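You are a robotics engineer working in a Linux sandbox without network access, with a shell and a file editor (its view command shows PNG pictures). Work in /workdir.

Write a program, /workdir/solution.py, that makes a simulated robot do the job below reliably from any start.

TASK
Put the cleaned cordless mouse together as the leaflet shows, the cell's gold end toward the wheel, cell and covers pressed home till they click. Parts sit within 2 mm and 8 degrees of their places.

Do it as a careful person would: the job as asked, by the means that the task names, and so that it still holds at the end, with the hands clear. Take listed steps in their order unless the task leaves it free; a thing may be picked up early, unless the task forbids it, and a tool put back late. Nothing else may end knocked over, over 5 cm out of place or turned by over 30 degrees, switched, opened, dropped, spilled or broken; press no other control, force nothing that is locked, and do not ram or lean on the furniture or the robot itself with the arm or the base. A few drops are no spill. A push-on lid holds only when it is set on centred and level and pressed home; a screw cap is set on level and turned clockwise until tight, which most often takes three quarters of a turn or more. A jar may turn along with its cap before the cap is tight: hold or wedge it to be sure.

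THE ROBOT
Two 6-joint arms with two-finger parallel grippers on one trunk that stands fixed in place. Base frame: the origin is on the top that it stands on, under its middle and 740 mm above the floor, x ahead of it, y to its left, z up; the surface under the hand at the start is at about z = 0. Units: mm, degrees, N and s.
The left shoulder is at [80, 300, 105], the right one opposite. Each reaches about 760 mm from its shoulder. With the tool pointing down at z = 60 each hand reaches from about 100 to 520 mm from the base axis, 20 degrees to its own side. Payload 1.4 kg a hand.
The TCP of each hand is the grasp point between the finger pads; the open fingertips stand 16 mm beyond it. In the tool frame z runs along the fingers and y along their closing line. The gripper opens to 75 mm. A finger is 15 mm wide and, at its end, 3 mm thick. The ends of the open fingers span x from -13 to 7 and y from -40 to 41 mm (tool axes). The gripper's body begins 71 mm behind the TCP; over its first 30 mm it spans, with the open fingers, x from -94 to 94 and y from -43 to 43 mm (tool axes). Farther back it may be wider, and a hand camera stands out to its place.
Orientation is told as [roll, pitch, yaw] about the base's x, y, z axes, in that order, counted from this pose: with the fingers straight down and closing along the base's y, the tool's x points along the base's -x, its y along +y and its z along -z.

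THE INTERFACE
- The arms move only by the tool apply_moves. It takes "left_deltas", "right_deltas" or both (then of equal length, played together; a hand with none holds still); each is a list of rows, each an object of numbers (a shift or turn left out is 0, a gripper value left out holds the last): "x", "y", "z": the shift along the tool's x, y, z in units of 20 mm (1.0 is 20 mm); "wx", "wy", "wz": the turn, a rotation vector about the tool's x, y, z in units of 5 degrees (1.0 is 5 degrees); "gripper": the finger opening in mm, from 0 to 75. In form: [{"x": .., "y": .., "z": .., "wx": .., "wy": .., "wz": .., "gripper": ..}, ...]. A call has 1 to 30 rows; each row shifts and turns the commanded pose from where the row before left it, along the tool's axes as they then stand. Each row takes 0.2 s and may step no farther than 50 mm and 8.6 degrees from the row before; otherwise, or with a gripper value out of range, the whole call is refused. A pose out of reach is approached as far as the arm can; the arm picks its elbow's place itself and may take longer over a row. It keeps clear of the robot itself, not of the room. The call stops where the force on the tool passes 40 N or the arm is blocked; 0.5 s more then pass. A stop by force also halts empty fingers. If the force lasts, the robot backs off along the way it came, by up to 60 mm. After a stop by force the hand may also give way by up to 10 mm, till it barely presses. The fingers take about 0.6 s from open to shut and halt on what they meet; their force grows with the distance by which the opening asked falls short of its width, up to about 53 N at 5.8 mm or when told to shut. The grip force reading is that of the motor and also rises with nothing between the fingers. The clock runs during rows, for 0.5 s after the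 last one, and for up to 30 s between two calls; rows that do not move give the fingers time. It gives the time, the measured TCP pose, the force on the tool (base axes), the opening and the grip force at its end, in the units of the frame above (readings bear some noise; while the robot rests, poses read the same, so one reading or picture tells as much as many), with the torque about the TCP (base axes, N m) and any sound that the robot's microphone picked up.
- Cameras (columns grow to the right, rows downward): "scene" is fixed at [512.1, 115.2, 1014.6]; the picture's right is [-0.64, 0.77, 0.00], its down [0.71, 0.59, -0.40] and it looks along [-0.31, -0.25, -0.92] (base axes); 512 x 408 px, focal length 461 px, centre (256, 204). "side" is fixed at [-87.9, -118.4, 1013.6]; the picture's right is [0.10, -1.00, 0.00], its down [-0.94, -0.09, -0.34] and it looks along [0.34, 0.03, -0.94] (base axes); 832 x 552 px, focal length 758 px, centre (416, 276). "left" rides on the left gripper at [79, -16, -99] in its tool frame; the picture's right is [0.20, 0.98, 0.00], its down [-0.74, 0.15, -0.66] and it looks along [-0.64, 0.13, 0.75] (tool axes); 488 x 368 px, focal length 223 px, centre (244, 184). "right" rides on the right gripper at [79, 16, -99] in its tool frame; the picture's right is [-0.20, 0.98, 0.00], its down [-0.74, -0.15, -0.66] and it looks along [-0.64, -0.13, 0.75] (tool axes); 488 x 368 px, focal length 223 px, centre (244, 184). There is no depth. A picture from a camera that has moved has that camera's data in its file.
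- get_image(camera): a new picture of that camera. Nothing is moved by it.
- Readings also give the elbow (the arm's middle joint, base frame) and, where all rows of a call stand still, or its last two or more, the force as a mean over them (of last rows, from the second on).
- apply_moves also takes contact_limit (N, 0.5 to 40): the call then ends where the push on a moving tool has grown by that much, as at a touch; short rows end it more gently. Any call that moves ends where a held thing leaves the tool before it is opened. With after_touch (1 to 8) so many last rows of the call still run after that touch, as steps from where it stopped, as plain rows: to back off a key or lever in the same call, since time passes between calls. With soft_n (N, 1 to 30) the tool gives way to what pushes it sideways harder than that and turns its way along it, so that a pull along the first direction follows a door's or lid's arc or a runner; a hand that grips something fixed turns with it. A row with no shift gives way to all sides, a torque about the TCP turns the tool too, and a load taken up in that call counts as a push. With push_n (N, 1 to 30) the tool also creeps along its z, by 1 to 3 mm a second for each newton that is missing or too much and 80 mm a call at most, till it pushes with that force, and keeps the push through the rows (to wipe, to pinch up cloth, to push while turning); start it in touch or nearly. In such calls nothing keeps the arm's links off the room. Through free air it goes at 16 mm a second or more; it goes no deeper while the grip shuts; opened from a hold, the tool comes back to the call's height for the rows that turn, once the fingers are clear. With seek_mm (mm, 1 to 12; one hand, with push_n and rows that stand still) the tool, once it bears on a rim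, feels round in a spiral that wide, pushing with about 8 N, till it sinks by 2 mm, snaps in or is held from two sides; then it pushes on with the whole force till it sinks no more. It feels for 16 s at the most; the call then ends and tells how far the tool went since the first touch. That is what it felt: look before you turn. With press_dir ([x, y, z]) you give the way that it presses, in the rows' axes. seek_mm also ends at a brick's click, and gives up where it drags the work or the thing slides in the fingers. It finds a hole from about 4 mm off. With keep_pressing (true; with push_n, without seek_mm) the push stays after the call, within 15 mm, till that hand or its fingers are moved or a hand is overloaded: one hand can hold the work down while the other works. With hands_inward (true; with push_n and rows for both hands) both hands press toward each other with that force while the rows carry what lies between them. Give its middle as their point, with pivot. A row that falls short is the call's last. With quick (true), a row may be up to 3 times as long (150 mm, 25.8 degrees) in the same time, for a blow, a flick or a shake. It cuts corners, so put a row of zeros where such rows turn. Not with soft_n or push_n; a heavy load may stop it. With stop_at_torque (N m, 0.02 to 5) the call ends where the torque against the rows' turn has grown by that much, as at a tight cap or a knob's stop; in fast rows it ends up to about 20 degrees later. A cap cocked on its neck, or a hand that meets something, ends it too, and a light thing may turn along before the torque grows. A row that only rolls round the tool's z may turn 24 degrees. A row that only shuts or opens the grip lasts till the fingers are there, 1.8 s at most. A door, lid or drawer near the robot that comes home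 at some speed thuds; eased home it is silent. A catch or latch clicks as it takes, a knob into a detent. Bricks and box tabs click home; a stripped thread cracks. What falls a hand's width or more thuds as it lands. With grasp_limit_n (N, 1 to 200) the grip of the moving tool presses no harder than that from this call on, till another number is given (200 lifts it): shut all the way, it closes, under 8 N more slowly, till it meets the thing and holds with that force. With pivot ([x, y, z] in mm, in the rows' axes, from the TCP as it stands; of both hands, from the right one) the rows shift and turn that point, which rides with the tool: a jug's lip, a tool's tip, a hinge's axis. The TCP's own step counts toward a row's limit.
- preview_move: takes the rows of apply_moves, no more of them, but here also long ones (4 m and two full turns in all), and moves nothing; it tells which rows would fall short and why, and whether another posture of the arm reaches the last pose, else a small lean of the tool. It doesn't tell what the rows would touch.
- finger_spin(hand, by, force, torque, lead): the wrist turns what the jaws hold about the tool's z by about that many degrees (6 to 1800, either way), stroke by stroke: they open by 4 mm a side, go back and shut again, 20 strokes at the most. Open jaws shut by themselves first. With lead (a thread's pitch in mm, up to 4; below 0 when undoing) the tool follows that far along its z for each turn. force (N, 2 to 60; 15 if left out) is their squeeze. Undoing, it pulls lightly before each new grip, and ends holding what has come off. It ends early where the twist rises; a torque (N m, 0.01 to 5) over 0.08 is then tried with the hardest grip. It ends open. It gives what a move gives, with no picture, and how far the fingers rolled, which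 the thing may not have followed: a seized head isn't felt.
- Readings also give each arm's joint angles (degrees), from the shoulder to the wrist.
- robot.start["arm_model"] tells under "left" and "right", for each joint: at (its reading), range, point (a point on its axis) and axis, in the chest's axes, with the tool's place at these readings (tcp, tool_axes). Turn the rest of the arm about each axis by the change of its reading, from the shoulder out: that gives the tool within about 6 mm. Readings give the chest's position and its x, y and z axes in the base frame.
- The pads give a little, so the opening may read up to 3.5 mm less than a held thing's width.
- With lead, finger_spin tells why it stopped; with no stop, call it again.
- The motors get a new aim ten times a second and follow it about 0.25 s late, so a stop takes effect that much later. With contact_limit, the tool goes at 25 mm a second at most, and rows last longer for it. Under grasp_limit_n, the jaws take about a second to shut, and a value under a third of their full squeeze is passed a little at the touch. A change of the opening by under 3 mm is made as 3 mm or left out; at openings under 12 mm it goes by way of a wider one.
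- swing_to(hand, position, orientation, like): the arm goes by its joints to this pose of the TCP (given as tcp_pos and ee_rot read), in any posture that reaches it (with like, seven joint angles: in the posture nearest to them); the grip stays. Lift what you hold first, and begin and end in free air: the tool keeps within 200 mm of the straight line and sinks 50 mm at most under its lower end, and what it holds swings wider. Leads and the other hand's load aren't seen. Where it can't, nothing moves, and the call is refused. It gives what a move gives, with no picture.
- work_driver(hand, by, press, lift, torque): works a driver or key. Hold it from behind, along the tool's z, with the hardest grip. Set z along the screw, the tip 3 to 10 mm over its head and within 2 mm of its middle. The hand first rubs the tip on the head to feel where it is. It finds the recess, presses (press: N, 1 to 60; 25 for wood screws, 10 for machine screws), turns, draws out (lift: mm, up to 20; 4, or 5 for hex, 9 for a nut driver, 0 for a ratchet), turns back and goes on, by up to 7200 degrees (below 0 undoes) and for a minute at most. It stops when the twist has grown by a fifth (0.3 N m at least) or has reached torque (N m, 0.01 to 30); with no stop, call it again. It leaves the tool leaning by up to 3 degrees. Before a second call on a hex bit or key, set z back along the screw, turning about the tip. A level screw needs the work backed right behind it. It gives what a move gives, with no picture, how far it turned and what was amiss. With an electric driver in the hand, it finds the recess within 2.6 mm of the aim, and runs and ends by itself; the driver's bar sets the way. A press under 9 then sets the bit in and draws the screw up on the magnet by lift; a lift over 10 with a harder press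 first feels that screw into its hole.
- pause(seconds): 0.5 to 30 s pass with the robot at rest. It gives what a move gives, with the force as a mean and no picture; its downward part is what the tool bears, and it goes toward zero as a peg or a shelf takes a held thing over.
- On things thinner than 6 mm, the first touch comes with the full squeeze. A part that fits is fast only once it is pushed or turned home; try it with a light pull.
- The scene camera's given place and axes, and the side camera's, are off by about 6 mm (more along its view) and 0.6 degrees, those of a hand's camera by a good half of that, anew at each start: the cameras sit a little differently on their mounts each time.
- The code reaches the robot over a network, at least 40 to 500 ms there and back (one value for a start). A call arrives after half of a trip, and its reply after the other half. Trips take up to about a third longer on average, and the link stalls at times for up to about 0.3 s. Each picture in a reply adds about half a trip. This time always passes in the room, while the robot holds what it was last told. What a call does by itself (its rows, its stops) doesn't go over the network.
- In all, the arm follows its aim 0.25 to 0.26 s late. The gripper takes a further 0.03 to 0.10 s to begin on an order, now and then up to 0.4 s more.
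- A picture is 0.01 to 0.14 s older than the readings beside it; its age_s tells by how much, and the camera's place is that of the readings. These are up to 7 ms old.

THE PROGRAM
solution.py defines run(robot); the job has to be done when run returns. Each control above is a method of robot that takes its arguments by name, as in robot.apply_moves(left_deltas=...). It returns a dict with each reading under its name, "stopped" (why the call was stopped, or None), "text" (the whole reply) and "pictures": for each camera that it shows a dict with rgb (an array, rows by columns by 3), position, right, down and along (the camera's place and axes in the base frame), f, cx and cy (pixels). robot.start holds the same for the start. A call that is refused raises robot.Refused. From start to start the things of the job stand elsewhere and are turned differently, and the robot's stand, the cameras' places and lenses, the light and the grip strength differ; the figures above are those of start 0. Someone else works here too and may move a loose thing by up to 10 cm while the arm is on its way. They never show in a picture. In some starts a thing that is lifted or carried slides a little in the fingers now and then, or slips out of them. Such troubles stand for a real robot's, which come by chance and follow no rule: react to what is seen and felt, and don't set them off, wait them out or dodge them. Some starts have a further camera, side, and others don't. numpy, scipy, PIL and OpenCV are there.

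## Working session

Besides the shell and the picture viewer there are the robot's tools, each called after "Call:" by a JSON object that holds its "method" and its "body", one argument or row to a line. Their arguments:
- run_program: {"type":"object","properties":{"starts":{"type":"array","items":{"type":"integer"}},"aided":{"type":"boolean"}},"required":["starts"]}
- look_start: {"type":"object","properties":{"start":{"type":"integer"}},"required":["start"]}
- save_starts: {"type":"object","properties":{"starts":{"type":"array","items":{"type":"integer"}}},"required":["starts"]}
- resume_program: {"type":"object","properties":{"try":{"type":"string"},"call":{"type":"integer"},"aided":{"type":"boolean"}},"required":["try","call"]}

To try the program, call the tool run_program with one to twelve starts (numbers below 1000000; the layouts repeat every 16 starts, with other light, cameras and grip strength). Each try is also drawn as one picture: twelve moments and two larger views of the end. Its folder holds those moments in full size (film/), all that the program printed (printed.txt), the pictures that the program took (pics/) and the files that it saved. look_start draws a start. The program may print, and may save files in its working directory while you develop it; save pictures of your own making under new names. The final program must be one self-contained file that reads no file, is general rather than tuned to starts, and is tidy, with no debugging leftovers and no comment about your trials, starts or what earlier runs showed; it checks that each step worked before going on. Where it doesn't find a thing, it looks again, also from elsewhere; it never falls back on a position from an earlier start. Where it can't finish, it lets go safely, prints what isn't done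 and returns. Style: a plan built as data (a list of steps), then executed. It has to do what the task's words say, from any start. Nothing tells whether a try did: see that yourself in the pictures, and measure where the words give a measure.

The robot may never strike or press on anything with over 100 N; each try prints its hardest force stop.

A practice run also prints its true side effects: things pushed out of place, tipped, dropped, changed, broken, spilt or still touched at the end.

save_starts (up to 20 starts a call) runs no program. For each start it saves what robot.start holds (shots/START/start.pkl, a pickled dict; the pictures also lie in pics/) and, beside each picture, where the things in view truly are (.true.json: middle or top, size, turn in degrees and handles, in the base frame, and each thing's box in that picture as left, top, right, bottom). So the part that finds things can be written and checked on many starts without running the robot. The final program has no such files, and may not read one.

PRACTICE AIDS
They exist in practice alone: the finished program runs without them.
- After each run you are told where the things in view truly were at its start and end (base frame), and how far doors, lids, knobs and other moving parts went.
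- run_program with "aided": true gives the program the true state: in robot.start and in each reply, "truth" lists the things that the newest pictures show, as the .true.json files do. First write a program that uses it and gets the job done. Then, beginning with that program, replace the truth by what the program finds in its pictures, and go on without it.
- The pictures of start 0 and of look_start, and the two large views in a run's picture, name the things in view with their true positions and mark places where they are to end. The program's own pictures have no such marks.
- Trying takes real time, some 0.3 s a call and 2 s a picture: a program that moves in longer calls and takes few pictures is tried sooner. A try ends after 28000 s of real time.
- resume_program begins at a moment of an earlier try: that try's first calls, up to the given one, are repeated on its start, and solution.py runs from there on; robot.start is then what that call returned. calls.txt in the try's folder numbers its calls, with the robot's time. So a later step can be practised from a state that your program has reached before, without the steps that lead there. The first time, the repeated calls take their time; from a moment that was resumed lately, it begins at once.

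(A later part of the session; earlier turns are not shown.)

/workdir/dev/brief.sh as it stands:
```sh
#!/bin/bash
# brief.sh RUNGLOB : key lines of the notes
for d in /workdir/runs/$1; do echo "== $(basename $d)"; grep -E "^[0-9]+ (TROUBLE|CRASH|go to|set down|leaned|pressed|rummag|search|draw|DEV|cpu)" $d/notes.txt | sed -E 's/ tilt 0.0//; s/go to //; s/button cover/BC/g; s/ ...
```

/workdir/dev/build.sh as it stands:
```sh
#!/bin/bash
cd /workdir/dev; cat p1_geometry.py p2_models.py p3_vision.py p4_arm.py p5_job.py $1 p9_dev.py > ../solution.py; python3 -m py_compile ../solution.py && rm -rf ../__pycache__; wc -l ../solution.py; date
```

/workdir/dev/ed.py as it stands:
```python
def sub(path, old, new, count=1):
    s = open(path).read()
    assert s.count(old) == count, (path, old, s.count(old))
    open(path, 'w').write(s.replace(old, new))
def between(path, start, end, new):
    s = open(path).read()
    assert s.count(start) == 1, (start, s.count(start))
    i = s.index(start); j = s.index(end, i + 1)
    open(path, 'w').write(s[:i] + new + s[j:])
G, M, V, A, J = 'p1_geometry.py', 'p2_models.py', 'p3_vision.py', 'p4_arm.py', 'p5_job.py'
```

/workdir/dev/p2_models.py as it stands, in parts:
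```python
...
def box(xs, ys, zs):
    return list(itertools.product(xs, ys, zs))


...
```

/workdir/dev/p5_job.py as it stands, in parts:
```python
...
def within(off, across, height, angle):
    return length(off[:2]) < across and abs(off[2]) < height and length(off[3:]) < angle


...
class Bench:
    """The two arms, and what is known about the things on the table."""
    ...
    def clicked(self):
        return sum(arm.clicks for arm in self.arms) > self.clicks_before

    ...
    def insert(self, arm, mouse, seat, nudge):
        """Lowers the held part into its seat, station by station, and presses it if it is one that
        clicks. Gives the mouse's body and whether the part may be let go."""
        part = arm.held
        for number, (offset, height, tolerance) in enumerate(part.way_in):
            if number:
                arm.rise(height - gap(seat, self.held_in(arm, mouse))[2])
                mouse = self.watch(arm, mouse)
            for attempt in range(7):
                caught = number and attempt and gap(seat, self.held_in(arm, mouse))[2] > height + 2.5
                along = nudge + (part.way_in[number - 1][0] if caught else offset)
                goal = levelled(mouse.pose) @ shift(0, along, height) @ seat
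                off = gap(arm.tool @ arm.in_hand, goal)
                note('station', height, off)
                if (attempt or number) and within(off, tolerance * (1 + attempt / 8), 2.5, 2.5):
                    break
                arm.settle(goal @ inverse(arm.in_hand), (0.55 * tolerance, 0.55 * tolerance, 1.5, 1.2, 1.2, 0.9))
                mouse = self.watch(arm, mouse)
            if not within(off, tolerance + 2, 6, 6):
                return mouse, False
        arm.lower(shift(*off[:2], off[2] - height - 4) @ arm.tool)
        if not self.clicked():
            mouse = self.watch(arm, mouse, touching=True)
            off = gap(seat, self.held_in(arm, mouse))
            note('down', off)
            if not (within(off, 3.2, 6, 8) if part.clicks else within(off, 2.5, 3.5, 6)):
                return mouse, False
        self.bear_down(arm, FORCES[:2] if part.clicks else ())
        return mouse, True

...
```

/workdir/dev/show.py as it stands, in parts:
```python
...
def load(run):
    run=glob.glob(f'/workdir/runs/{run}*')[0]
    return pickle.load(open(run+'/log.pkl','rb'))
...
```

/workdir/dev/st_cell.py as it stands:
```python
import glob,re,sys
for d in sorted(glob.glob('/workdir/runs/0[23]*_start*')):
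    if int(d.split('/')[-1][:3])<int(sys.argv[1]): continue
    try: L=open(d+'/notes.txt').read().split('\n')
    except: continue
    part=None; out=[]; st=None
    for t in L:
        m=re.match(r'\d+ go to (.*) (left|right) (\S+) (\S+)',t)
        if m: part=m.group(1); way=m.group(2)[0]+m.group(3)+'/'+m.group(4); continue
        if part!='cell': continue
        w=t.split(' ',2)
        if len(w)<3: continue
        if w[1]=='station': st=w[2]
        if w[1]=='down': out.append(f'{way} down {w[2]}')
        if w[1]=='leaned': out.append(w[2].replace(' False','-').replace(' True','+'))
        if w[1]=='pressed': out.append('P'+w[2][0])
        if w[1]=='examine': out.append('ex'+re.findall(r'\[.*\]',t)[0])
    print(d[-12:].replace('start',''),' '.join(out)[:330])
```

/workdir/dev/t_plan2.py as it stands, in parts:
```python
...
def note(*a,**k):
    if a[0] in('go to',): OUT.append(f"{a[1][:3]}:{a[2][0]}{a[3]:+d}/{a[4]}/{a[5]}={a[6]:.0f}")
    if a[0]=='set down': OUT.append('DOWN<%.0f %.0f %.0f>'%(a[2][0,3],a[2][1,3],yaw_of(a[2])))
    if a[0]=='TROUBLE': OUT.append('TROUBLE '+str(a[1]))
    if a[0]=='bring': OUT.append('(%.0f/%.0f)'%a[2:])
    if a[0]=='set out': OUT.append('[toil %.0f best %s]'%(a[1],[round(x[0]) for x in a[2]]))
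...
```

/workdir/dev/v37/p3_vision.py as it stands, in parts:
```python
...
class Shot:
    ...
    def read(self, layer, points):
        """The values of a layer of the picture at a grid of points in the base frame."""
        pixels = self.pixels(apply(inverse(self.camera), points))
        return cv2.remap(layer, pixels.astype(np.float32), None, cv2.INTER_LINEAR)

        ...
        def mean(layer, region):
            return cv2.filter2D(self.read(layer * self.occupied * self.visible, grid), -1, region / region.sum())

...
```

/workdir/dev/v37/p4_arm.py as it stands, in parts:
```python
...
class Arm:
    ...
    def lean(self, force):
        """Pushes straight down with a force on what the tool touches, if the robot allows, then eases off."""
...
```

```bash
cd /workdir; dev/brief.sh '037_*' | cut -c1-1700; python3 dev/st_cell.py 37
```

```text
== 037_start174
9 mouse L -1 0 0 0 31|20 mouse R 1 -10 0 0 7|33 set down mouse <190 40 0 yaw -135> [0 0 0] -9|45 board R -1 10 0 0 15|81 wheel L -1 0 0 0 15|118 cell R 1 0 0 0 27|153 9+|159 mouse R 1 10 0 0 14|163 BC R -1 0 0 0 0|189 9+|196 PC R 1 0 0 0 0|221 9-|224 17-|234 PC L -1 0 0 0 0|247 9-|250 17+|250 pressed+|254 cpu 118|
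== 037_start175
9 mouse L -1 -27 0 0 40|24 set down mouse <170 120 0 yaw 135> [0 0 0] -27|38 board R 1 -10 0 0 54|83 wheel L 1 10 0 0 5|139 cell R 1 0 0 0 0|151 set down cell <250 -100 7 yaw 120> [0 0 0] -0|166 cell L 1 19 0 0 10|207 9+|213 mouse L 1 19 0 0 6|217 BC L 1 0 0 0 58|254 PC R 1 -10 0 0 22|290 9-|293 17+|299 cpu 99|
== 037_start176
9 mouse L -1 0 0 0 0|25 set down mouse <170 120 0 yaw 135> [0 0 0] -0|39 board R -1 19 -18 0 40|51 set down board <190 20 0 yaw -90> [0 0 0] 19|67 board L 1 10 0 0 11|114 wheel R -1 -10 0 0 34|125 !! the grip on the wheel failed|127 wheel R -1 0 0 0 12|130 wheel R 1 -10 0 0 31|137 wheel R 1 19 0 0 7|155 set down wheel <210 20 12 yaw -90> [0 0 0] 19|171 wheel L 1 10 0 0 5|174 wheel L -1 10 0 0 7|178 wheel L -1 10 0 0 5|210 cell R 1 0 0 0 0|222 set down cell <230 0 7 yaw 120> [0 0 0] -0|237 cell L 1 19 0 0 8|275 9-|278 17-|283 cell L 1 0 0 0 0|291 pressed+|295 mouse L 1 19 0 0 6|303 BC R 1 0 0 0 2|316 set down BC <210 0 0 yaw -120> [0 0 0] 1|330 BC L -1 0 0 0 10|360 9+|370 PC R 1 -10 0 0 51|411 9-|414 17-|422 PC L 1 0 0 0 0|433 9-|436 17+|436 pressed+|439 cpu 158|
== 037_start177
9 mouse L 1 0 0 0 6|21 set down mouse <190 40 0 yaw 90> [0 0 0] -1|32 board L -1 0 0 0 13|61 wheel L -1 0 0 0 13|93 cell L -1 10 0 0 5|109 !! the cell slipped|115 cell L -1 19 0 0 17|131 set down cell <230 -40 7 yaw 120> [0 0 0] 19|143 cell L 1 19 0 0 6|175 9+|181 mouse L 1 19 0 0 6|190 BC R -1 0 0 0 15|229 9+|235 PC R 1 0 0 0 18|275 9-|278 17-|287 PC L 1 0 0 0 0|301 9-|304 17-|307 27-|310 32-|310 pressed-|312 !! the PC is not home|318 PC R 1 0 0 0 2|332 draw out 0 13 0|355 9-|358 17+|364 cpu 135|
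== 037_start178
9 mouse R -1 0 0 0 0|26 set down mouse <210 -60 0 yaw -60> [0 0 0] 0|41 board L -1 10 0 0 5|77 wheel L 1 10 0 0 3|90 !! the wheel slipped|98 wheel L 1 0 0 0 29|101 wheel L -1 10 0 0 3|104 wheel L 1 0 0 0 25|114 !! the L arm was stopped (stopped in row 4 (left hand): the held thing left the tool; the commanded pose is now the measured one)|117 wheel L 1 19 0 0 38|153 cell L 1 0 0 15 34|166 set down cell <170 20 7 yaw 120> [0 0 0] -0|177 cell L 1 19 0 0 36|209 9+|215 mouse L 1 19 0 0 7|223 BC R -1 0 0 0 2|263 9-|266 17-|269 !! the BC is not home|276 BC L 1 0 0 0 0|285 draw out 3 11 0|291 set down BC <170 40 0 yaw 120> [0 0 0] 2|303 mouse L 1 19 0 0 7|307 BC L -1 0 0 0 0|339 9+|348 PC R -1 19 0 0 24|364 set down PC <330 -100 0 yaw 60> [0 0 0] 21|379 PC L 1 -10 0 0 23|416 9-|419 17-|425 PC L -1 0 0 0 0|439 9-|442 17-|445 27-|448 32-|448 pressed-|450 !! the PC is not home|456 PC R -1 0 0 0 0|475 9-|478 17-|481 27-|484 32-|484 pressed-|486 !! the PC is not home|493 PC L 1 0 0 0 6|503 draw out 1 13 0|530 9-|533 17-|540 PC L -1 0 0 0 15|551 9-|554 17+|554 pressed+|558 cpu 221|
== 037_start179
9 mouse R 1 -10 0 0 6|23 set down mouse <270 20 0 yaw 45> [0 0 0] -10|35 board R -1 10 0 0 7|86 wheel R 1 10 0 0 3|121 cell R 1 10 0 0 32|148 9+|154 mouse R 1 19 0 0 6|158 BC R -1 0 0 0 0|195 9+|202 PC R 1 0 0 0 0|241 9-|244 17-|249 PC R 1 0 0 0 0|261 9-|264 17-|267 27+|267 pressed+|271 cpu 97|
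== 037_start180
9 mouse R 1 0 0 0 0|21 set down mouse <210 0 0 yaw -135> [0 0 0] 0|35 board L 1 34 0 0 53|49 set down board <230 -100 0 yaw -90> [0 0 0] 33|64 board R -1 10 0 0 5|78 !! the board slipped|84 board R -1 0 0 0 32|117 wheel R -1 10 0 0 3|151 cell R 1 19 0 0 58|173 9+|179 mouse R 1 19 0 0 6|188 BC L -1 0 0 0 18|246 !! the fingers do not get to the BC|252 mouse R 1 19 0 0 11|260 BC L -1 -10 0 0 37|327 !! the BC has slid in the fingers|333 set down BC <270 60 0 yaw -165> [8 -36 24] -40|353 mouse R 1 19 0 0 15|362 BC L -1 0 0 0 42|403 9-|406 17-|416 BC R 1 0 0 0 0|429 9-|432 17-|435 27-|438 32-|438 pressed-|440 !! the BC is not home|444 BC R -1 0 0 0 0|454 9-|457 17-|460 27-|463 32-|463 pressed-|465 !! the BC is not home|469 BC R 1 10 0 0 14|478 draw out 1 11 0|484 set down BC <290 40 0 yaw 60> [0 0 0] 7|496 mouse R 1 19 0 0 6|500 BC R -1 -10 0 0 28|542 9+|548 PC R -1 0 0 0 40|575 9-|578 17-|587 PC L -1 0 0 0 0|609 9-|612 17+|612 pressed+|616 cpu 256|
== 037_start182
9 mouse L 1 0 0 0 3|22 set down mouse <210 0 0 yaw 90> [0 0 0] 0|34 board L 1 0 0 0 36|68 draw out 0 14 0|88 !! the board has slid in the fingers|94 set down board <190 100 0 yaw 89> [0 0 0] 22|109 board R -1 10 0 0 5|149 wheel R -1 10 0 0 3|184 cell L 1 10 0 0 40|215 9+|221 mouse L 1 19 0 0 6|226 BC L -1 0 0 0 14|263 9+|274 PC R -1 0 0 0 57|306 9-|309 17-|319 PC L 1 0 0 0 0|334 9-|337 17+|337 pressed+|341 cpu 107|
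== 037_start183
8 mouse R 1 0 0 0 0|20 set down mouse <290 -100 0 yaw 45> [0 0 0] 0|34 board L -1 0 0 0 0|48 set down board <190 60 0 yaw -120> [0 0 0] -0|63 board R -1 10 0 0 5|175 !! no hand reaches the wheel|179 mouse R 1 19 0 0 6|180 rummage 0 0 <291 -100 3 yaw 44 tilt 0>|180 rummaged wheel- 0 0 0 [1 25 18 -0 -3 0]|183 mouse R -1 19 0 0 6|184 rummage 0 0 <293 -102 1 yaw 45 tilt 1>|184 rummaged wheel- 0 0 0 [0 25 18 -0 0 1]|192 wheel R -1 10 0 0 5|224 cell R 1 10 0 0 22|253 9+|259 mouse R 1 19 0 0 6|263 BC R -1 10 0 0 38|295 9+|301 PC R 1 0 0 0 15|333 9-|336 17-|341 PC R 1 0 0 0 0|354 9-|357 17+|357 pressed+|360 cpu 174|
== 037_start184
9 mouse R 1 0 0 0 0|22 set down mouse <210 0 0 yaw 90> [0 0 0] 0|37 board L 1 -10 0 0 47|71 draw out 0 14 0|91 draw out 0 14 0|120 wheel R 1 10 0 0 6|153 cell L 1 10 0 0 19|180 9+|190 mouse R 1 19 0 0 11|199 BC L -1 10 0 0 58|232 9+|242 PC R 1 0 0 0 2|245 PC R 1 0 0 0 0|284 9-|287 17+|293 cpu 96|
== 037_start187
9 mouse R -1 0 0 0 0|21 set down mouse <230 -60 0 yaw -75> [0 0 0] 0|44 board R -1 34 32 0 98|54 !! the board has slid in the fingers|60 set down board <170 -160 0 yaw -121> [0 0 0] 34|70 board R -1 10 0 0 18|73 board R -1 10 0 0 22|115 !! no hand reaches the wheel|119 mouse L 1 19 0 0 11|120 rummage 0 0 <219 -66 0 yaw -68 tilt 4>|120 rummaged wheel- 0 0 0 [0 25 18 -0 4 2]|123 mouse L -1 19 0 0 7|124 rummage 0 0 <227 -70 6 yaw -68 tilt 2>|124 rummaged wheel- 0 0 0 [0 25 18 0 -1 -0]|131 wheel R -1 10 0 0 11|134 wheel R 1 10 0 0 9|137 wheel R -1 10 0 0 9|172 cell L 1 0 0 0 26|213 9+|219 mouse L 1 19 0 0 6|227 BC R -1 0 0 0 2|255 9+|266 PC R -1 19 0 0 20|279 set down PC <350 20 0 yaw 60> [0 0 0] 20|293 PC L 1 0 0 0 3|333 9-|336 17-|341 PC L 1 0 0 0 0|352 9-|355 17-|358 27+|358 pressed+|362 cpu 229|
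== 037_start189
9 mouse L 1 0 0 0 0|22 set down mouse <210 20 0 yaw 90> [0 0 0] 0|37 board R -1 10 0 0 5|83 wheel L 1 10 0 0 5|120 cell L -1 19 0 0 10|132 set down cell <210 -60 7 yaw -90> [0 0 0] 16|144 cell L 1 19 0 0 6|191 9+|197 mouse L 1 19 0 0 6|237 BC L 1 -40 -22 8 709|305 BC R -1 19 0 0 53|325 BC R -1 34 0 0 47|339 !! the BC slipped|347 mouse L 1 19 0 0 11|352 BC L -1 27 -22 0 61|358 !! the L arm was stopped (out of reach)|361 mouse L 1 19 0 0 6|431 BC R 1 34 90 0 67|449 BC R -1 27 0 0 26|463 !! the BC slipped|470 mouse L 1 19 0 0 11|474 BC L -1 0 0 0 31|521 9+|532 PC R 1 0 0 0 21|538 PC R -1 0 0 0 58|552 !! the PC slipped|558 PC R -1 10 0 0 15|572 !! the PC slipped|578 PC R -1 -10 0 0 25|593 !! the PC slipped|601 PC L 1 -40 0 0 47|625 set down PC <230 -80 0 yaw -90> [9 -0 6] 40|643 PC R -1 27 0 0 117|658 set down PC <270 -60 0 yaw 30> [-3 6 4] -40|672 PC R 1 0 0 0 0|699 9-|702 17+|708 cpu 384|
037_174 r1/0 down [0.3 -0.5 3.0 0.1 0.2 -1.2] 9+ ex[0.7 -0.4 0.1 -1.7 -0.0 0.1]
037_175 l1/19 down [-0.2 -0.7 1.6 1.3 -1.9 0.4] 9+ ex[0.1 -1.0 -1.2 1.3 0.0 0.3]
037_176 l1/19 down [0.6 -1.2 -0.1 -1.4 -2.1 -0.9] 9- 17- ex[-0.1 -0.7 -0.6 1.1 -0.0 -2.1] PT
037_177 l1/19 down [-0.4 -0.3 3.4 -1.0 -0.2 -0.1] 9+ ex[0.3 -0.0 -1.6 1.2 0.0 1.4]
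037_178 l1/19 down [0.5 -1.0 3.4 -0.1 0.4 1.0] 9+ ex[0.6 -1.3 -3.2 0.8 0.0 1.1]
037_179 r1/10 down [0.2 -0.2 2.6 0.4 -0.0 1.0] 9+ ex[-0.7 0.1 1.9 -1.2 0.0 -0.8]
037_180 r1/19 down [-0.6 -0.5 2.9 -0.4 -0.4 -0.6] 9+ ex[-0.5 -0.9 -0.7 -3.0 0.0 -1.7]
037_182 l1/10 down [-0.4 -0.2 3.9 0.8 1.0 0.0] 9+ ex[-0.3 -0.3 -0.6 2.1 -0.0 -0.2]
037_183 r1/10 down [0.6 0.0 1.3 0.6 -0.2 0.6] 9+ ex[0.8 -0.1 0.9 -2.7 -0.0 1.6]
037_184 l1/10 down [-0.2 0.4 4.9 -0.7 -1.6 -1.4] 9+ ex[-0.5 0.3 1.5 -1.8 0.0 -2.1]
037_187 l1/0 down [-0.4 -0.6 3.9 1.9 1.7 -0.8] 9+ ex[0.3 -0.7 -0.4 -1.3 -0.0 1.9]
037_189 l1/19 down [-0.0 -1.0 2.7 0.1 1.0 1.2] 9+ ex[-0.3 -0.8 -0.7 -1.8 0.0 -0.3]
```

```bash
cd /workdir; for s in 183 187; do echo == $s; grep -E "survey|rummag|TROUBLE|spot wheel|bring wheel" runs/037_start$s/notes.txt | cut -c1-170; done; for s in 177 178 180; do echo == $s; sed -n '/go to .* cover/,$p' runs/037_start$s/notes.txt | grep -E "^[0-9]+ (go to .* cover|down|examine .* cover|TROUBLE|pressed|leaned 9)" | cut -c1-150; done
```

```text
== 183
5 survey scene mouse 18 0.84 <201.3 -258.2 -1.3 yaw 57.4 tilt 0.4>
5 survey scene board 16 0.80 <182.8 147.6 -0.1 yaw -102.3 tilt 0.4>
5 survey scene wheel 12 0.66 <32.8 -402.3 12.1 yaw -102.4 tilt 0.0>
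5 survey scene cell 7 0.86 <274.8 33.7 6.9 yaw 66.5 tilt 0.5>
5 survey scene button cover 29 0.92 <109.2 -7.2 -1.8 yaw -132.5 tilt 0.9>
5 survey scene palm cover 29 0.82 <361.4 -14.2 -0.6 yaw 177.4 tilt 0.8>
99 bring wheel inf 0.00
175 TROUBLE no hand reaches the wheel
180 rummage 0.80 0.90 <291.4 -100.9 3.4 yaw 44.7 tilt 0.9>
180 rummaged wheel False 0.00 0.76 0.92 [1.0 25.5 18.2 -0.0 -3.8 0.7]
184 rummage 0.79 0.90 <293.3 -102.4 1.5 yaw 45.2 tilt 1.3>
184 rummaged wheel False 0.00 0.14 0.91 [0.0 25.4 18.2 -0.0 0.4 1.0]
188 survey scene wheel 12 0.52 <172.6 373.2 10.7 yaw -58.6 tilt 0.1>
189 survey side wheel 12 0.80 <200.5 -41.2 11.7 yaw -81.7 tilt 0.5>
189 bring wheel 5.33 0.00
193 spot wheel 12 0.89 0.91 <190.2 -42.8 19.9 yaw -83.1 tilt 0.0>
== 187
5 survey scene mouse 18 0.88 <170.1 -36.1 -2.9 yaw -84.1 tilt 1.1>
5 survey scene board None 0.00 None
5 survey scene wheel 12 0.63 <14.3 -385.3 11.9 yaw -101.5 tilt 0.1>
5 survey scene cell 7 0.88 <317.6 18.1 6.6 yaw -51.8 tilt 0.1>
5 survey scene button cover 29 0.90 <305.3 -142.3 -1.5 yaw -126.5 tilt 1.1>
5 survey scene palm cover 54 0.41 <58.2 488.1 0.2 yaw -97.3 tilt 0.7>
33 survey scene board 16 0.77 <109.7 -226.3 0.2 yaw -121.5 tilt 0.2>
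33 survey scene palm cover 54 0.39 <165.9 469.7 0.1 yaw 77.9 tilt 0.8>
54 TROUBLE the board has slid in the fingers
57 survey scene palm cover 54 0.45 <169.7 468.3 -0.0 yaw 78.7 tilt 0.8>
111 bring wheel inf 0.00
115 survey scene palm cover None 0.00 None
115 TROUBLE no hand reaches the wheel
120 rummage 0.73 0.86 <219.8 -66.2 0.2 yaw -68.7 tilt 4.6>
120 rummaged wheel False 0.00 0.55 0.88 [0.1 25.3 18.1 -0.1 4.3 2.6]
124 rummage 0.81 0.88 <227.3 -70.0 6.2 yaw -68.0 tilt 2.8>
124 rummaged wheel False 0.00 0.41 0.88 [0.6 25.8 18.2 0.0 -1.6 -0.9]
128 survey scene wheel 12 0.80 <209.4 -212.3 11.7 yaw -61.8 tilt 0.1>
128 survey scene palm cover None 0.00 None
128 bring wheel 11.85 0.53
132 spot wheel 12 0.88 0.88 <211.5 -212.2 13.1 yaw 118.2 tilt 0.4>
132 bring wheel 9.91 0.53
135 spot wheel 12 0.87 0.87 <212.0 -212.8 12.9 yaw -61.6 tilt 0.4>
135 bring wheel 9.95 0.53
138 spot wheel 12 0.85 0.84 <211.8 -211.5 13.5 yaw -61.4 tilt 0.0>
262 survey scene palm cover None 0.00 None
263 survey side palm cover 29 0.86 <166.6 -371.9 -0.8 yaw -140.5 tilt 1.4>
== 177
190 go to button cover right -1 0 0 0 15.63
226 down [-1.6 0.5 5.0 0.3 1.3 0.4]
229 leaned 9 True
232 examine button cover (0.77 0.77) ([0.1 0.7 -1.0 -0.6 0.6 -0.1]) 0.73 0.76
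235 go to palm cover right 1 0 0 0 18.24
272 down [1.6 -1.1 5.2 2.3 -0.3 -1.0]
275 leaned 9 False
281 examine palm cover (0.80 0.78) ([-0.0 -2.4 0.5 -2.3 -2.5 -0.5]) 0.79 0.72
287 go to palm cover left 1 0 0 0 0.00
301 leaned 9 False
310 pressed False
312 examine palm cover (0.87 0.86) ([-0.4 -3.9 0.5 -0.9 -0.9 -0.9]) 0.81 0.94
312 TROUBLE the palm cover is not home
318 go to palm cover right 1 0 0 0 2.00
352 down [-0.0 -0.1 1.6 2.7 -1.0 0.5]
355 leaned 9 False
361 examine palm cover (0.87 0.86) ([-0.3 0.6 0.3 -1.3 1.3 1.1]) 0.81 0.87
== 178
223 go to button cover right -1 0 0 0 2.00
260 down [2.9 1.3 3.8 0.3 2.1 -0.5]
263 leaned 9 False
269 examine button cover (0.78 0.79) ([2.8 2.6 1.4 1.5 6.9 -0.7]) 0.74 0.78
269 TROUBLE the button cover is not home
276 go to button cover left 1 0 0 0 0.00
307 go to button cover left -1 0 0 0 0.00
336 down [0.0 0.3 2.0 -0.1 -0.0 1.0]
339 leaned 9 True
342 examine button cover (0.80 0.80) ([0.2 0.2 1.3 1.2 0.5 1.0]) 0.73 0.80
348 go to palm cover right -1 19 0 0 24.16
379 go to palm cover left 1 -10 0 0 23.56
413 down [1.1 -0.7 3.6 1.3 0.2 -0.4]
416 leaned 9 False
422 examine palm cover (0.76 0.75) ([1.0 -2.1 -0.1 0.0 5.2 -0.3]) 0.62 0.63
425 go to palm cover left -1 0 0 0 0.00
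439 leaned 9 False
448 pressed False
450 examine palm cover (0.78 0.83) ([3.0 1.2 -0.1 3.4 2.2 2.3]) 0.54 0.80
450 TROUBLE the palm cover is not home
456 go to palm cover right -1 0 0 0 0.00
475 leaned 9 False
484 pressed False
486 examine palm cover (0.82 0.69) ([2.7 -1.9 -0.7 4.4 8.2 -2.0]) 0.72 0.78
486 TROUBLE the palm cover is not home
493 go to palm cover left 1 0 0 0 6.98
527 down [-0.5 0.6 0.9 -0.5 0.6 0.2]
530 leaned 9 False
536 examine palm cover (0.72 0.72) ([-0.5 -1.5 -0.3 0.1 -0.7 -0.2]) 0.74 0.57
540 go to palm cover left -1 0 0 0 15.00
551 leaned 9 False
554 pressed True
== 180
188 go to button cover left -1 0 0 0 18.99
246 TROUBLE the fingers do not get to the button cover
260 go to button cover left -1 -10 0 0 37.23
327 TROUBLE the button cover has slid in the fingers
362 go to button cover left -1 0 0 0 42.00
400 down [-0.0 -2.3 2.8 7.4 0.2 -0.4]
403 leaned 9 False
409 examine button cover (0.69 0.73) ([0.5 -2.2 3.3 5.6 1.4 -0.7]) 0.71 0.74
416 go to button cover right 1 0 0 0 0.00
429 leaned 9 False
438 pressed False
440 examine button cover (0.69 0.60) ([-0.1 -2.8 2.6 3.8 0.1 0.6]) 0.58 0.74
440 TROUBLE the button cover is not home
444 go to button cover right -1 0 0 0 0.00
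454 leaned 9 False
463 pressed False
465 examine button cover (0.79 0.72) ([-0.0 -1.8 1.9 4.9 -1.5 1.1]) 0.71 0.78
465 TROUBLE the button cover is not home
469 go to button cover right 1 10 0 0 14.37
500 go to button cover right -1 -10 0 0 28.36
539 down [-0.0 0.4 0.3 0.5 0.5 -0.8]
542 leaned 9 True
545 examine button cover (0.74 0.74) ([0.0 0.6 -0.6 0.2 -0.5 -0.5]) 0.72 0.80
548 go to palm cover right -1 0 0 0 40.00
572 down [-0.8 -0.9 5.0 -0.1 1.2 -0.4]
575 leaned 9 False
581 examine palm cover (0.75 0.79) ([-0.2 0.3 1.4 0.3 1.0 1.6]) 0.70 0.68
587 go to palm cover left -1 0 0 0 0.00
609 leaned 9 False
612 pressed True
```

```bash
cd /workdir; cat > dev/st_cov.py <<'EOF'
import glob,re,sys,numpy as np
rows=[]
for d in sorted(glob.glob('/workdir/runs/0[2-9]*_start*')):
    r=int(d.split('/')[-1][:3])
    if r<int(sys.argv[1]) or r in(31,33,34,35): continue
    try: L=open(d+'/notes.txt').read().split('\n')
    except: continue
    part=None; cur=None
    for t in L:
        m=re.match(r'\d+ go to (.*) (left|right) (\S+) (\S+)',t)
        if m: part=m.group(1); way=m.group(2)[0]+m.group(3)+'/'+m.group(4); continue
        if not part or 'cover' not in part: continue
        w=t.split(' ',2)
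        if len(w)<3: continue
        if w[1]=='down':
            cur=[part,np.array(w[2].strip('[]').split(),float),d[-12:].replace('start',''),way,'']; rows.append(cur)
        if cur and cur[0]==part:
            if w[1]=='leaned' and 'True' in w[2]: cur[4]+=w[2].split()[0]+'+'
            if w[1]=='pressed': cur[4]+='P'+w[2][0]
            if w[1]=='examine' and '+' not in cur[4]: cur[4]+=' ex'+re.findall(r'\[.*\]',t)[0]+' '
for p in('button cover','palm cover'):
    R=[r for r in rows if r[0]==p]; good=[r for r in R if '+' in r[4] and 'PF' not in r[4]]
    G=np.array([r[1] for r in good]); print(p,len(R),'good',len(good),'direct',sum('P' not in r[4] for r in good)); print(' mean',G.mean(0).round(1),'sd',G.std(0).round(1),'min',G.min(0),'max',G.max(0))
    for r in R:
        if not any(r is g for g in good): print('  ',*r[1:])
    E=np.array([np.array(re.findall(r'\[(.*?)\]',r[4])[0].split(),float) for r in good if 'ex' in r[4]])
    if len(E): print(' ex before a good press',len(E),E.mean(0).round(1),E.std(0).round(1),E.min(0),E.max(0))
    D=np.array([r[1] for r in good if 'P' not in r[4]]); print(' direct mean',D.mean(0).round(1))
    D=np.array([r[1] for r in good if 'P' in r[4]]); print(' pressed mean',D.mean(0).round(1))
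EOF
python3 dev/st_cov.py 30; python3 - <<'EOF'
import pickle,cv2,numpy as np
L=pickle.load(open('/workdir/runs/037_start187/log.pkl','rb'))
p=[c for c in L[1][:5] if c[0]=='get_image'][-1][2]['pictures']['scene']
d=np.array([14,-385,12])-p['position']; u=p['cx']+p['f']*(d@p['right'])/(d@p['along']); v=p['cy']+p['f']*(d@p['down'])/(d@p['along'])
im=p['rgb'][:,:,::-1].copy(); cv2.circle(im,(int(u),int(v)),9,(0,255,255),1); u,v=int(u),int(v)
cv2.imwrite('/workdir/w/a.png',cv2.resize(im[max(0,v-50):v+90,max(0,u-70):u+130],None,fx=4,fy=4,interpolation=cv2.INTER_CUBIC))
EOF
```

```text
button cover 49 good 41 direct 41
 mean [-0.   0.4  0.9  0.6  0.2 -0. ] sd [0.4 0.4 1.  0.6 0.9 0.7] min [-1.6 -0.2 -0.6 -1.1 -2.2 -1.3] max [1.4 1.9 5.  1.9 1.8 1.1]
   [-0.  -2.2  2.9  4.5 -0.2 -0.7] 032_144 l-1/0  ex[0.2 -2.1 1.9 7.4 -0.0 -0.4] PF ex[0.2 -3.4 1.5 6.6 0.3 -0.3] 
   [ 0.  -2.1  2.6  4.5 -0.1  0. ] 032_144 l-1/0  ex[0.1 -2.2 1.9 7.9 -0.0 0.1] PF ex[0.0 -2.6 2.4 7.4 0.1 0.1] PF ex[0.1 -3.3 2.3 6.9 0.5 0.1] 
   [-0.1 -1.9  2.3  5.2  0.2  0.9] 032_144 l-1/-10  ex[0.2 -2.2 2.3 7.6 0.3 0.3] PF ex[0.2 -2.4 2.3 7.4 0.4 0.2] PF ex[0.0 -3.2 2.4 6.4 0.5 0.4] 
   [ 0.1 -2.   2.5  4.6  0.6 -0.1] 032_144 l-1/-10  ex[0.2 -2.2 2.1 7.5 -0.0 -0.1] PF ex[0.1 -2.3 2.4 7.8 0.2 -0.2] PF ex[-0.1 -3.2 2.3 7.0 0.5 0.1] 
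   [ 1.2 -1.6  4.2  0.  -0.4  1.4] 036_164 l-1/0  ex[0.3 0.1 1.4 0.7 0.1 0.4] PT
   [ 2.   1.7  4.4  0.1  0.7 -0.6] 036_171 r-1/0  ex[-0.1 0.1 0.7 -0.6 -0.2 -0.6] PT
   [ 2.9  1.3  3.8  0.3  2.1 -0.5] 037_178 r-1/0  ex[2.8 2.6 1.4 1.5 6.9 -0.7] 
   [-0.  -2.3  2.8  7.4  0.2 -0.4] 037_180 l-1/0  ex[0.5 -2.2 3.3 5.6 1.4 -0.7] PF ex[-0.1 -2.8 2.6 3.8 0.1 0.6] PF ex[-0.0 -1.8 1.9 4.9 -1.5 1.1] 
 direct mean [-0.   0.4  0.9  0.6  0.2 -0. ]
 pressed mean nan
palm cover 47 good 31 direct 23
 mean [-0.3  0.3  1.7  1.   0.2 -0. ] sd [0.6 0.6 1.  2.  0.8 0.6] min [-1.8 -1.2  0.2 -8.  -1.3 -1.8] max [0.7 1.7 5.  3.4 1.9 0.9]
   [ 0.1 -0.8  5.3  0.7  0.7  0.3] 030_129 r-1/0  ex[0.4 0.5 0.2 0.9 0.6 0.7] PT
   [-0.4 -0.3  2.5  0.1  0.5 -0.4] 030_131 r-1/0  ex[0.4 1.0 -0.1 2.1 -0.4 -0.5] PT
   [0.5 0.4 3.8 0.2 2.3 0.3] 030_139 l1/0  ex[-0.8 -0.7 0.6 -2.6 0.9 -0.5] PT
   [-0.4  0.1  1.4  4.6 -0.5  0. ] 030_141 r1/0  ex[0.3 1.0 2.1 1.4 -1.5 0.4] PT
   [ 0.3 -0.5  2.7  1.5  0.6  0.5] 032_145 r-1/0  ex[0.8 0.2 0.6 1.4 -0.4 0.9] PT
   [ 0.9  0.1  1.9  1.2 -0.7  0.8] 032_147 r1/10  ex[1.0 -0.5 0.9 -0.1 -0.2 0.2] PT
   [ 0.3  1.   2.   0.7 -0.2  0.9] 032_150 l1/0  ex[-0.3 0.0 0.2 -2.2 0.2 0.1] PT
   [ 0.4 -1.7  3.3  0.1  0.3  0.9] 032_155 r-1/10  ex[0.8 -1.6 3.3 0.5 -1.1 0.6] PT
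   [-0.4 -0.1  1.2  3.5  0.2  0.2] 036_159 l1/0  ex[-1.0 -0.8 0.8 -0.4 1.9 -1.1] PT
   [ 0.5  0.1  2.8  1.3 -0.8  0.5] 036_160 l-1/0  ex[0.3 0.5 1.1 0.5 -0.0 -0.5] PT
   [ 1.1 -0.3  4.2  0.3  2.   0.3] 036_161 r1/-10  ex[-0.6 0.0 1.3 0.5 -0.7 -0.8] PT
   [ 0.5  0.2  1.3  0.8 -0.3  0.2] 036_163 r1/0  ex[0.0 -2.1 -0.5 -0.8 0.2 0.8] PT
   [-0.2 -0.2  2.3  0.5  0.8  1.1] 036_171 r-1/0  ex[-0.1 0.5 1.0 1.1 0.4 -1.2] PT
   [-0.1  0.3  0.6  1.2 -0.2 -0.6] 036_172 r1/0  ex[-0.0 -1.9 -1.4 0.1 0.6 -0.1] PT
   [ 1.6 -1.1  5.2  2.3 -0.3 -1. ] 037_177 r1/0  ex[-0.0 -2.4 0.5 -2.3 -2.5 -0.5] PF ex[-0.4 -3.9 0.5 -0.9 -0.9 -0.9] 
   [ 1.1 -0.7  3.6  1.3  0.2 -0.4] 037_178 l1/-10  ex[1.0 -2.1 -0.1 0.0 5.2 -0.3] PF ex[3.0 1.2 -0.1 3.4 2.2 2.3] PF ex[2.7 -1.9 -0.7 4.4 8.2 -2.0] 
 ex before a good press 8 [-0.1 -0.8  0.3 -0.2  0.3  0.1] [0.4 0.6 0.7 0.8 0.7 0.7] [-0.6 -1.5 -0.5 -1.5 -0.7 -0.6] [0.7 0.3 1.4 0.6 1.3 1.6]
 direct mean [-0.3  0.4  1.6  1.6  0.1 -0. ]
 pressed mean [-0.1  0.2  2.1 -0.8  0.4 -0. ]/workdir/dev/st_cov.py:29: RuntimeWarning: Mean of empty slice.
  D=np.array([r[1] for r in good if 'P' in r[4]]); print(' pressed mean',D.mean(0).round(1))
numpy/_core/_methods.py:144: RuntimeWarning: invalid value encountered in scalar divide
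  ret = ret.dtype.type(ret / rcount)
```

View /workdir/w/a.png

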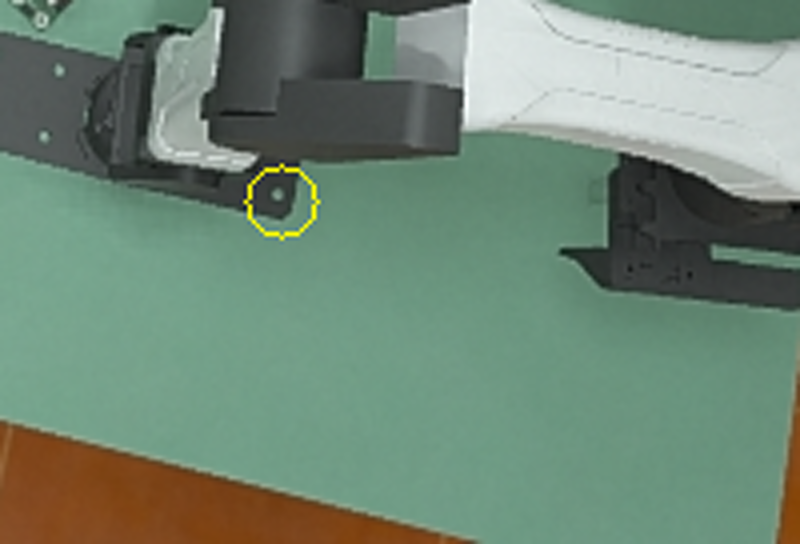

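```bash
cd /workdir; grep -E "examine wheel" runs/037_start180/notes.txt | cut -c1-220; awk '$1>=186 && $1<=410' runs/037_start180/notes.txt | grep -v -E "track|survey" | cut -c1-140
```

```text
146 examine wheel (0.74 0.74) ([-0.0 -0.0 0.6 -0.0 -1.3 -0.8] [-0.0 -0.0 0.6 -2.0 0.0 179.2]) 0.87 0.59
181 examine wheel (0.82 0.69 0.67 0.62 0.61) ([-0.2 0.2 -0.1 0.0 1.5 -1.4] [-0.2 0.2 -0.1 2.3 -0.0 178.6]) 0.77 0.80
254 examine wheel (0.81 0.78 0.65 0.66 0.60) ([-0.0 0.3 -0.7 0.0 0.5 -0.5] [-0.0 0.3 -0.7 0.8 -0.0 179.5]) 0.76 0.82
355 examine wheel (0.84 0.71 0.69 0.59 0.59) ([-0.0 -0.0 -0.7 0.0 1.0 -0.7] [-0.0 -0.0 -0.7 1.6 -0.0 179.3]) 0.74 0.85
498 examine wheel (0.79 0.67 0.64 0.66 0.59) ([0.3 -0.1 -0.1 -0.0 0.2 0.0] [0.3 -0.1 -0.1 -0.3 -0.0 -180.0]) 0.81 0.77
188 go to button cover left -1 0 0 0 18.99
189 spot button cover 29 0.78 0.84 <335.3 -63.9 3.5 yaw 149.1 tilt 1.1>
190 near [14.7 -12.6 -18.0 -0.5 -1.1 1.3]
199 near [2.8 -1.4 3.6 -0.3 -0.5 1.1]
199 near [2.8 -1.4 -26.7 -0.3 -0.5 1.1]
209 near [-0.6 -3.5 4.8 0.1 1.6 0.4]
218 near [3.0 -4.3 5.1 -0.9 0.1 -0.1]
227 near [3.1 -2.9 5.0 -0.6 -0.4 -0.3]
236 near [3.1 -3.3 4.8 -0.9 -0.2 0.9]
246 TROUBLE the fingers do not get to the button cover
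252 go to mouse right 1 19 0 0 11.33
253 spot mouse 30 0.79 0.78 <207.0 -0.2 11.1 yaw -134.4 tilt 0.2>
254 examine wheel (0.81 0.78 0.65 0.66 0.60) ([-0.0 0.3 -0.7 0.0 0.5 -0.5] [-0.0 0.3 -0.7 0.8 -0.0 179.5]) 0.76 0.82
254 bring button cover 37.23 0.00
260 go to button cover left -1 -10 0 0 37.23
261 spot button cover 29 0.77 0.83 <330.0 -60.4 2.6 yaw 152.5 tilt 0.3>
262 near [4.3 1.8 -11.7 -1.0 -1.8 4.5]
271 near [6.6 -1.3 5.0 -0.3 -0.5 0.6]
280 near [1.4 -4.7 5.4 -1.6 0.2 -0.7]
289 near [5.4 -6.0 8.8 -1.6 -0.2 -0.0]
294 near [2.5 -2.5 2.9 -1.2 -0.1 0.1]
294 near [2.5 -2.5 -27.3 -1.2 -0.1 0.1]
304 near [-0.8 0.4 2.6 -0.6 1.1 1.5]
312 near [3.8 -3.7 5.3 -1.6 0.4 0.5]
318 near [0.9 -0.3 0.6 -0.3 0.3 0.1]
319 gripped 52.70 [-0.7 -0.7 0.4]
321 feel 0.83 0.85 [-0.2 -0.5 0.5 0.3 -0.2 0.1]
324 spot mouse 30 0.55 0.41 <215.3 -20.3 2.7 yaw -134.5 tilt 0.2>
326 spot mouse 30 0.65 0.54 <215.7 -20.1 2.5 yaw -134.3 tilt 0.3>
327 feel 0.73 0.76 [-1.3 -23.5 -21.7 -64.7 3.6 -1.2]
327 TROUBLE the button cover has slid in the fingers
333 feel 0.73 0.60 [0.0 -0.2 -0.2 0.2 -0.1 0.1]
333 set down button cover <270.0 60.0 0.0 yaw -165.8 tilt 0.0> [8.7 -36.2 24.9] -40.00
353 go to mouse right 1 19 0 0 15.29
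354 spot mouse 30 0.76 0.77 <207.5 -0.9 10.9 yaw -134.0 tilt 0.5>
355 examine wheel (0.84 0.71 0.69 0.59 0.59) ([-0.0 -0.0 -0.7 0.0 1.0 -0.7] [-0.0 -0.0 -0.7 1.6 -0.0 179.3]) 0.74 0.85
355 bring button cover 42.00 0.00
362 go to button cover left -1 0 0 0 42.00
363 spot button cover 29 0.82 0.83 <262.2 61.9 0.8 yaw -168.0 tilt 0.4>
364 near [-1.8 3.7 -18.5 -0.6 -0.8 -1.9]
367 near [3.4 2.5 1.7 0.8 0.2 0.5]
367 near [3.4 2.5 -28.6 0.8 0.2 0.5]
371 near [0.3 -0.1 0.9 0.5 -0.3 0.1]
372 gripped 52.70 [-0.9 -0.9 0.4]
374 feel 0.75 0.73 [-0.4 -0.8 0.7 -0.2 0.4 0.3]
377 spot mouse 30 0.81 0.79 <214.4 -20.7 3.0 yaw -134.4 tilt 1.4>
378 feel 0.85 0.89 [0.1 0.3 -0.6 -0.2 -0.1 -0.2]
378 station 26 [12.0 -20.4 -33.3 -2.1 -1.1 0.3]
382 watch (0.72 0.83) [1.1 0.5 1.3 -0.8 0.4 0.1] [0.0 -0.1 0.1 0.1 -0.1 0.0]
382 station 26 [-0.2 -0.4 -0.2 1.1 0.9 0.2]
384 watch (0.67 0.72) [0.8 -0.4 -0.5 -0.0 -0.2 -0.1] [0.0 0.0 -0.0 -0.0 -0.1 0.1]
384 station 9 [2.6 -5.2 1.5 0.3 0.3 0.2]
393 watch (0.68 0.76) [-0.6 0.3 0.6 0.2 0.4 0.1] [0.0 0.2 -0.3 0.0 -0.1 -0.0]
393 station 9 [0.7 1.1 1.8 1.1 0.2 0.0]
397 watch (0.65 0.77) [-0.1 -0.0 0.2 0.1 0.1 0.0] [-0.0 -0.2 0.4 0.0 0.2 -0.1]
397 station 9 [0.2 0.5 -0.4 1.0 0.7 0.1]
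400 watch (0.68 0.64) [1.6 -0.5 -0.4 -0.3 -0.3 -0.2] [0.0 1.6 2.2 6.2 -0.1 -0.1]
400 down [-0.0 -2.3 2.8 7.4 0.2 -0.4]
403 leaned 9 False
406 leaned 17 False
409 examine button cover (0.69 0.73) ([0.5 -2.2 3.3 5.6 1.4 -0.7]) 0.71 0.74
```

```bash
cd /workdir/dev; cat x_resume.py; cat ../resume.txt resume.txt 2>/dev/null; grep -E "bring cell|examine wheel" ../runs/037_start179/notes.txt ../runs/036_start162/notes.txt | cut -c1-100; grep -n "plate" p4_arm.py
```

```text
def run(robot):
    import pickle
    now = robot.start['time']
    for line in open('/workdir/dev/resume.txt'):
        folder, call, name, *only = line.strip().split(',')
        start, calls, notes = pickle.load(open(f'/workdir/runs/{folder}/log.pkl', 'rb'))
        if abs(calls[int(call) - 1][2]['time'] - now) < 6: break
    robot.start = start
    B = Bench(robot)
    for kind, kw, reply in calls[:int(call)]:
        for arm in B.arms:
            if kind == 'swing_to' and kw['hand'] == arm.side:
                arm.aim = pose(Rotation.from_euler('xyz', kw['orientation'], degrees=True).as_matrix(), kw['position']) @ DOWN
            for row in kw.get(arm.side + '_deltas', []) if kind == 'apply_moves' else []:
                arm.aim = arm.aim @ twist(np.array([row.get(k, 0) for k in ('x', 'y', 'z', 'wx', 'wy', 'wz')]) * (20, 20, 20, 5, 5, 5))
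    reply = robot.pause(seconds=0.5)
    for a in B.arms: a.read(reply); note('DEV aim', gap(a.aim, a.reading))
    k = [p.name for p in PARTS].index(name)
    for p in PARTS[1:k]: B.lies_inside(p.name, p.seats[0])
    B.leaflet = find_leaflet(Shot(start['pictures']['scene']))
    for p in PARTS[k:]: B.places[p.name] = flat(0, 0, 0, 0)
    B.places.pop(name)
    B.survey()
    for p in PARTS[k + 1:]: B.places.pop(p.name)
    B.survey(); B.locate('mouse'); B.places.pop(name, None)
    first = [True]
    def step(B, name):
        if first: first.pop(); raise Trouble('resumed')
        B.fit(name)
    print(B.carry_out(step, name))
    B.withdraw(None)
032_start144,269,button cover
../runs/037_start179/notes.txt:117 examine wheel (0.78 0.79) ([0.6 0.8 2.3 -0.0 1.5 1.1] [0.6 0.8 2.
../runs/037_start179/notes.txt:117 bring cell 32.68 0.00
../runs/037_start179/notes.txt:156 examine wheel (0.83 0.76 0.63 0.67 0.59) ([0.3 0.2 -0.3 -0.0 1.8 
../runs/036_start162/notes.txt:113 examine wheel (0.76 0.75) ([-0.6 0.3 -0.0 1.4 0.2 179.8] [-0.6 0.
../runs/036_start162/notes.txt:113 bring cell 96.94 6.00
../runs/036_start162/notes.txt:137 bring cell 12.33 6.00
../runs/036_start162/notes.txt:165 bring cell 33.03 17.70
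../runs/036_start162/notes.txt:303 bring cell 18.18 14.85
../runs/036_start162/notes.txt:320 bring cell 32.70 21.57
../runs/036_start162/notes.txt:340 bring cell 26.37 13.04
../runs/036_start162/notes.txt:359 bring cell 44.70 26.00
../runs/036_start162/notes.txt:374 bring cell 50.70 26.00
../runs/036_start162/notes.txt:393 bring cell 62.21 31.00
../runs/036_start162/notes.txt:412 bring cell 64.32 30.98
../runs/036_start162/notes.txt:431 bring cell 62.33 31.00
../runs/036_start162/notes.txt:448 bring cell 72.70 41.70
../runs/036_start162/notes.txt:469 bring cell 77.03 41.48
120:        plate = apply(self.foot, box((-36, 38), (-102, 102), (0, 3)))
121:        pieces = [plate] + [np.vstack([limb + a, limb + b]) for a, b in zip(knots, knots[1:])]
```

```bash
cd /workdir/dev; export OMP_NUM_THREADS=1; cat > e1.py <<'EOF'
from ed import *
sub(A, "box((-36, 38), (-102, 102), (0, 3))", "box((-56, 38), np.multiply((-102, 120), self.outward), (0, 3))")
sub(J, "within(off, 3.2, 6, 8) if part.clicks", "within(off, 2.1 + abs(nudge) / 2, 6, 8) if part.clicks")
EOF
python3 e1.py && rm e1.py
cat x_resume.py > x_wedge.py; cat >> x_wedge.py <<'EOF'

_insert = Bench.insert
_count = [0]
def insert(self, arm, mouse, seat, nudge):
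    if arm.held.name == 'cell' and _count[0] < 3:
        _count[0] += 1
        bear, self.bear_down = self.bear_down, (lambda arm, forces: arm.lean(3))
        mouse, home = _insert(self, arm, mouse, seat, (-1.7, -1.0, 2.0)[_count[0] - 1])
        self.bear_down = bear
        note('DEV offered', home, self.clicked())
        return mouse, self.clicked()
    return _insert(self, arm, mouse, seat, nudge)
Bench.insert = insert
EOF
echo "037_start179,117,cell" > resume.txt; ./build.sh x_wedge.py
```

```text
2099 ../solution.py
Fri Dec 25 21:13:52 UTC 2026
```

Call:
{"method": "resume_program", "body": {
  "try": "037_start179",
  "call": 117,
  "aided": false
}}

```text
start 179: the program ran to its end; ended at 235 s after 0 calls; force stops 0; side effects: none; picture: runs/038_start179/film.png
truly, at the start (base frame, mm): mouse bottom shell middle [278.0, 72.0, 10.0], turned -178.0 degrees; mouse board middle [208.0, -94.0, 8.0], turned 15.0 degrees; mouse wheel middle [166.0, 41.0, 12.0], turned 65.0 degrees; penlight cell middle [383.0, 21.0, 7.0], turned -104.0 degrees; button cover middle [357.0, -104.0, 14.0], turned -161.0 degrees; palm cover middle [285.0, -233.0, 15.0], turned 48.0 degrees; wheel holder middle [318.0, 205.0, 5.0], turned -90.0 degrees; cell rest middle [268.0, 280.0, 3.0], turned -90.0 degrees; leaflet middle [596.0, 17.0, 133.0], turned -96.0 degrees
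truly, at the end (base frame, mm): mouse bottom shell middle [266.0, 13.0, 10.0], turned 49.0 degrees; mouse board middle [249.0, 28.0, 13.0], turned 49.0 degrees; mouse wheel middle [246.0, 30.0, 19.0], turned 49.0 degrees; penlight cell middle [383.0, 21.0, 7.0], turned -104.0 degrees; button cover middle [357.0, -104.0, 14.0], turned -161.0 degrees; palm cover middle [285.0, -233.0, 15.0], turned 48.0 degrees; wheel holder middle [318.0, 205.0, 5.0], turned -90.0 degrees; cell rest middle [268.0, 280.0, 3.0], turned -90.0 degrees; leaflet middle [596.0, 17.0, 133.0], turned -96.0 degrees
Traceback (most recent call last):
  File "solution.py", line 2095, in run
    try: _run(Recorder(robot))
         ~~~~^^^^^^^^^^^^^^^^^
  File "solution.py", line 2026, in run
    if abs(calls[int(call) - 1][2]['time'] - now) < 6: break
           ~~~~~~~~~~~~~~~~~~~~~~~^^^^^^^^
KeyError: 'time'
```

```bash
cd /workdir/dev; sed -n 115,120p ../runs/037_start179/calls.txt | cut -c1-100; echo "037_start179,116,cell" > resume.txt
```

```text
115 232.0 s apply_moves
116 234.9 s apply_moves
117 235.1 s get_image
118 239.6 s apply_moves
119 239.8 s preview_move
120 246.5 s apply_moves
```

Call:
{"method": "resume_program", "body": {
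  "try": "037_start179",
  "call": 116,
  "aided": false
}}

```text
start 179: the program ran to its end; ended at 366 s after 60 calls; force stops 0; side effects: none; picture: runs/039_start179/film.png
truly, at the start (base frame, mm): mouse bottom shell middle [278.0, 72.0, 10.0], turned -178.0 degrees; mouse board middle [208.0, -94.0, 8.0], turned 15.0 degrees; mouse wheel middle [166.0, 41.0, 12.0], turned 65.0 degrees; penlight cell middle [383.0, 21.0, 7.0], turned -104.0 degrees; button cover middle [357.0, -104.0, 14.0], turned -161.0 degrees; palm cover middle [285.0, -233.0, 15.0], turned 48.0 degrees; wheel holder middle [318.0, 205.0, 5.0], turned -90.0 degrees; cell rest middle [268.0, 280.0, 3.0], turned -90.0 degrees; leaflet middle [596.0, 17.0, 133.0], turned -96.0 degrees
truly, at the end (base frame, mm): mouse bottom shell middle [265.0, 13.0, 10.0], turned 49.0 degrees; mouse board middle [249.0, 27.0, 13.0], turned 49.0 degrees; mouse wheel middle [246.0, 30.0, 19.0], turned 49.0 degrees; penlight cell middle [281.0, -1.0, 13.0], turned 49.0 degrees; button cover middle [357.0, -104.0, 14.0], turned -161.0 degrees; palm cover middle [285.0, -233.0, 15.0], turned 48.0 degrees; cell rest middle [268.0, 280.0, 3.0], turned -90.0 degrees; wheel holder middle [318.0, 205.0, 5.0], turned -90.0 degrees
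None
```

```bash
cd /workdir; grep -v -E "track|survey|near" runs/039_start179/notes.txt | cut -c1-140
```

```text
0 mount left 0.68 [1.3 0.3 4.2]
0 mount right 0.68 [-1.4 -3.8 0.5]
1 DEV aim [0.7 -0.5 -0.6 -0.5 -0.5 0.2]
1 DEV aim [-0.3 -0.8 -12.5 -1.6 1.4 0.4]
8 TROUBLE resumed
9 bring cell 46.46 0.00
13 go to cell right 1 10 0 0 46.46
14 spot cell 7 0.70 0.60 <380.9 21.6 9.7 yaw -109.5 tilt 1.0>
23 gripped 13.00 [-1.5 -0.5 0.0]
25 feel 0.74 0.63 [0.3 0.9 0.6 0.5 0.0 1.0]
29 spot mouse 30 0.80 0.80 <271.7 22.3 11.3 yaw 41.8 tilt 3.1>
30 feel 0.86 0.82 [-0.0 0.4 1.0 -0.1 -0.0 -0.4]
30 station 17 [6.1 6.1 -17.9 3.0 1.2 -6.4]
39 watch (0.80 0.81) [0.3 0.2 1.3 0.1 0.3 0.4] [-0.1 -0.0 0.0 -0.1 -0.0 0.1]
39 station 17 [0.2 0.8 1.7 -0.3 0.6 -1.1]
41 watch (0.82 0.86) [0.1 -0.1 0.2 -0.0 -0.0 -0.1] [-0.0 -0.0 -0.1 0.1 0.0 -0.1]
41 station 17 [0.2 0.2 1.5 -0.5 0.3 -0.5]
44 watch (0.83 0.70) [-0.0 0.4 0.3 0.8 0.2 -0.0] [-0.0 0.1 0.3 0.1 -0.0 -0.0]
44 down [0.4 0.5 5.2 -0.0 -0.8 0.6]
47 DEV offered True False
49 draw out 14.32 0.84 0.75
54 leaned 9 True
57 examine cell (0.83 0.82) ([-0.4 1.4 4.7 -0.3 0.0 -1.5]) 0.87 0.69
57 TROUBLE the cell sticks in the mouse
60 cpu 29.62
```

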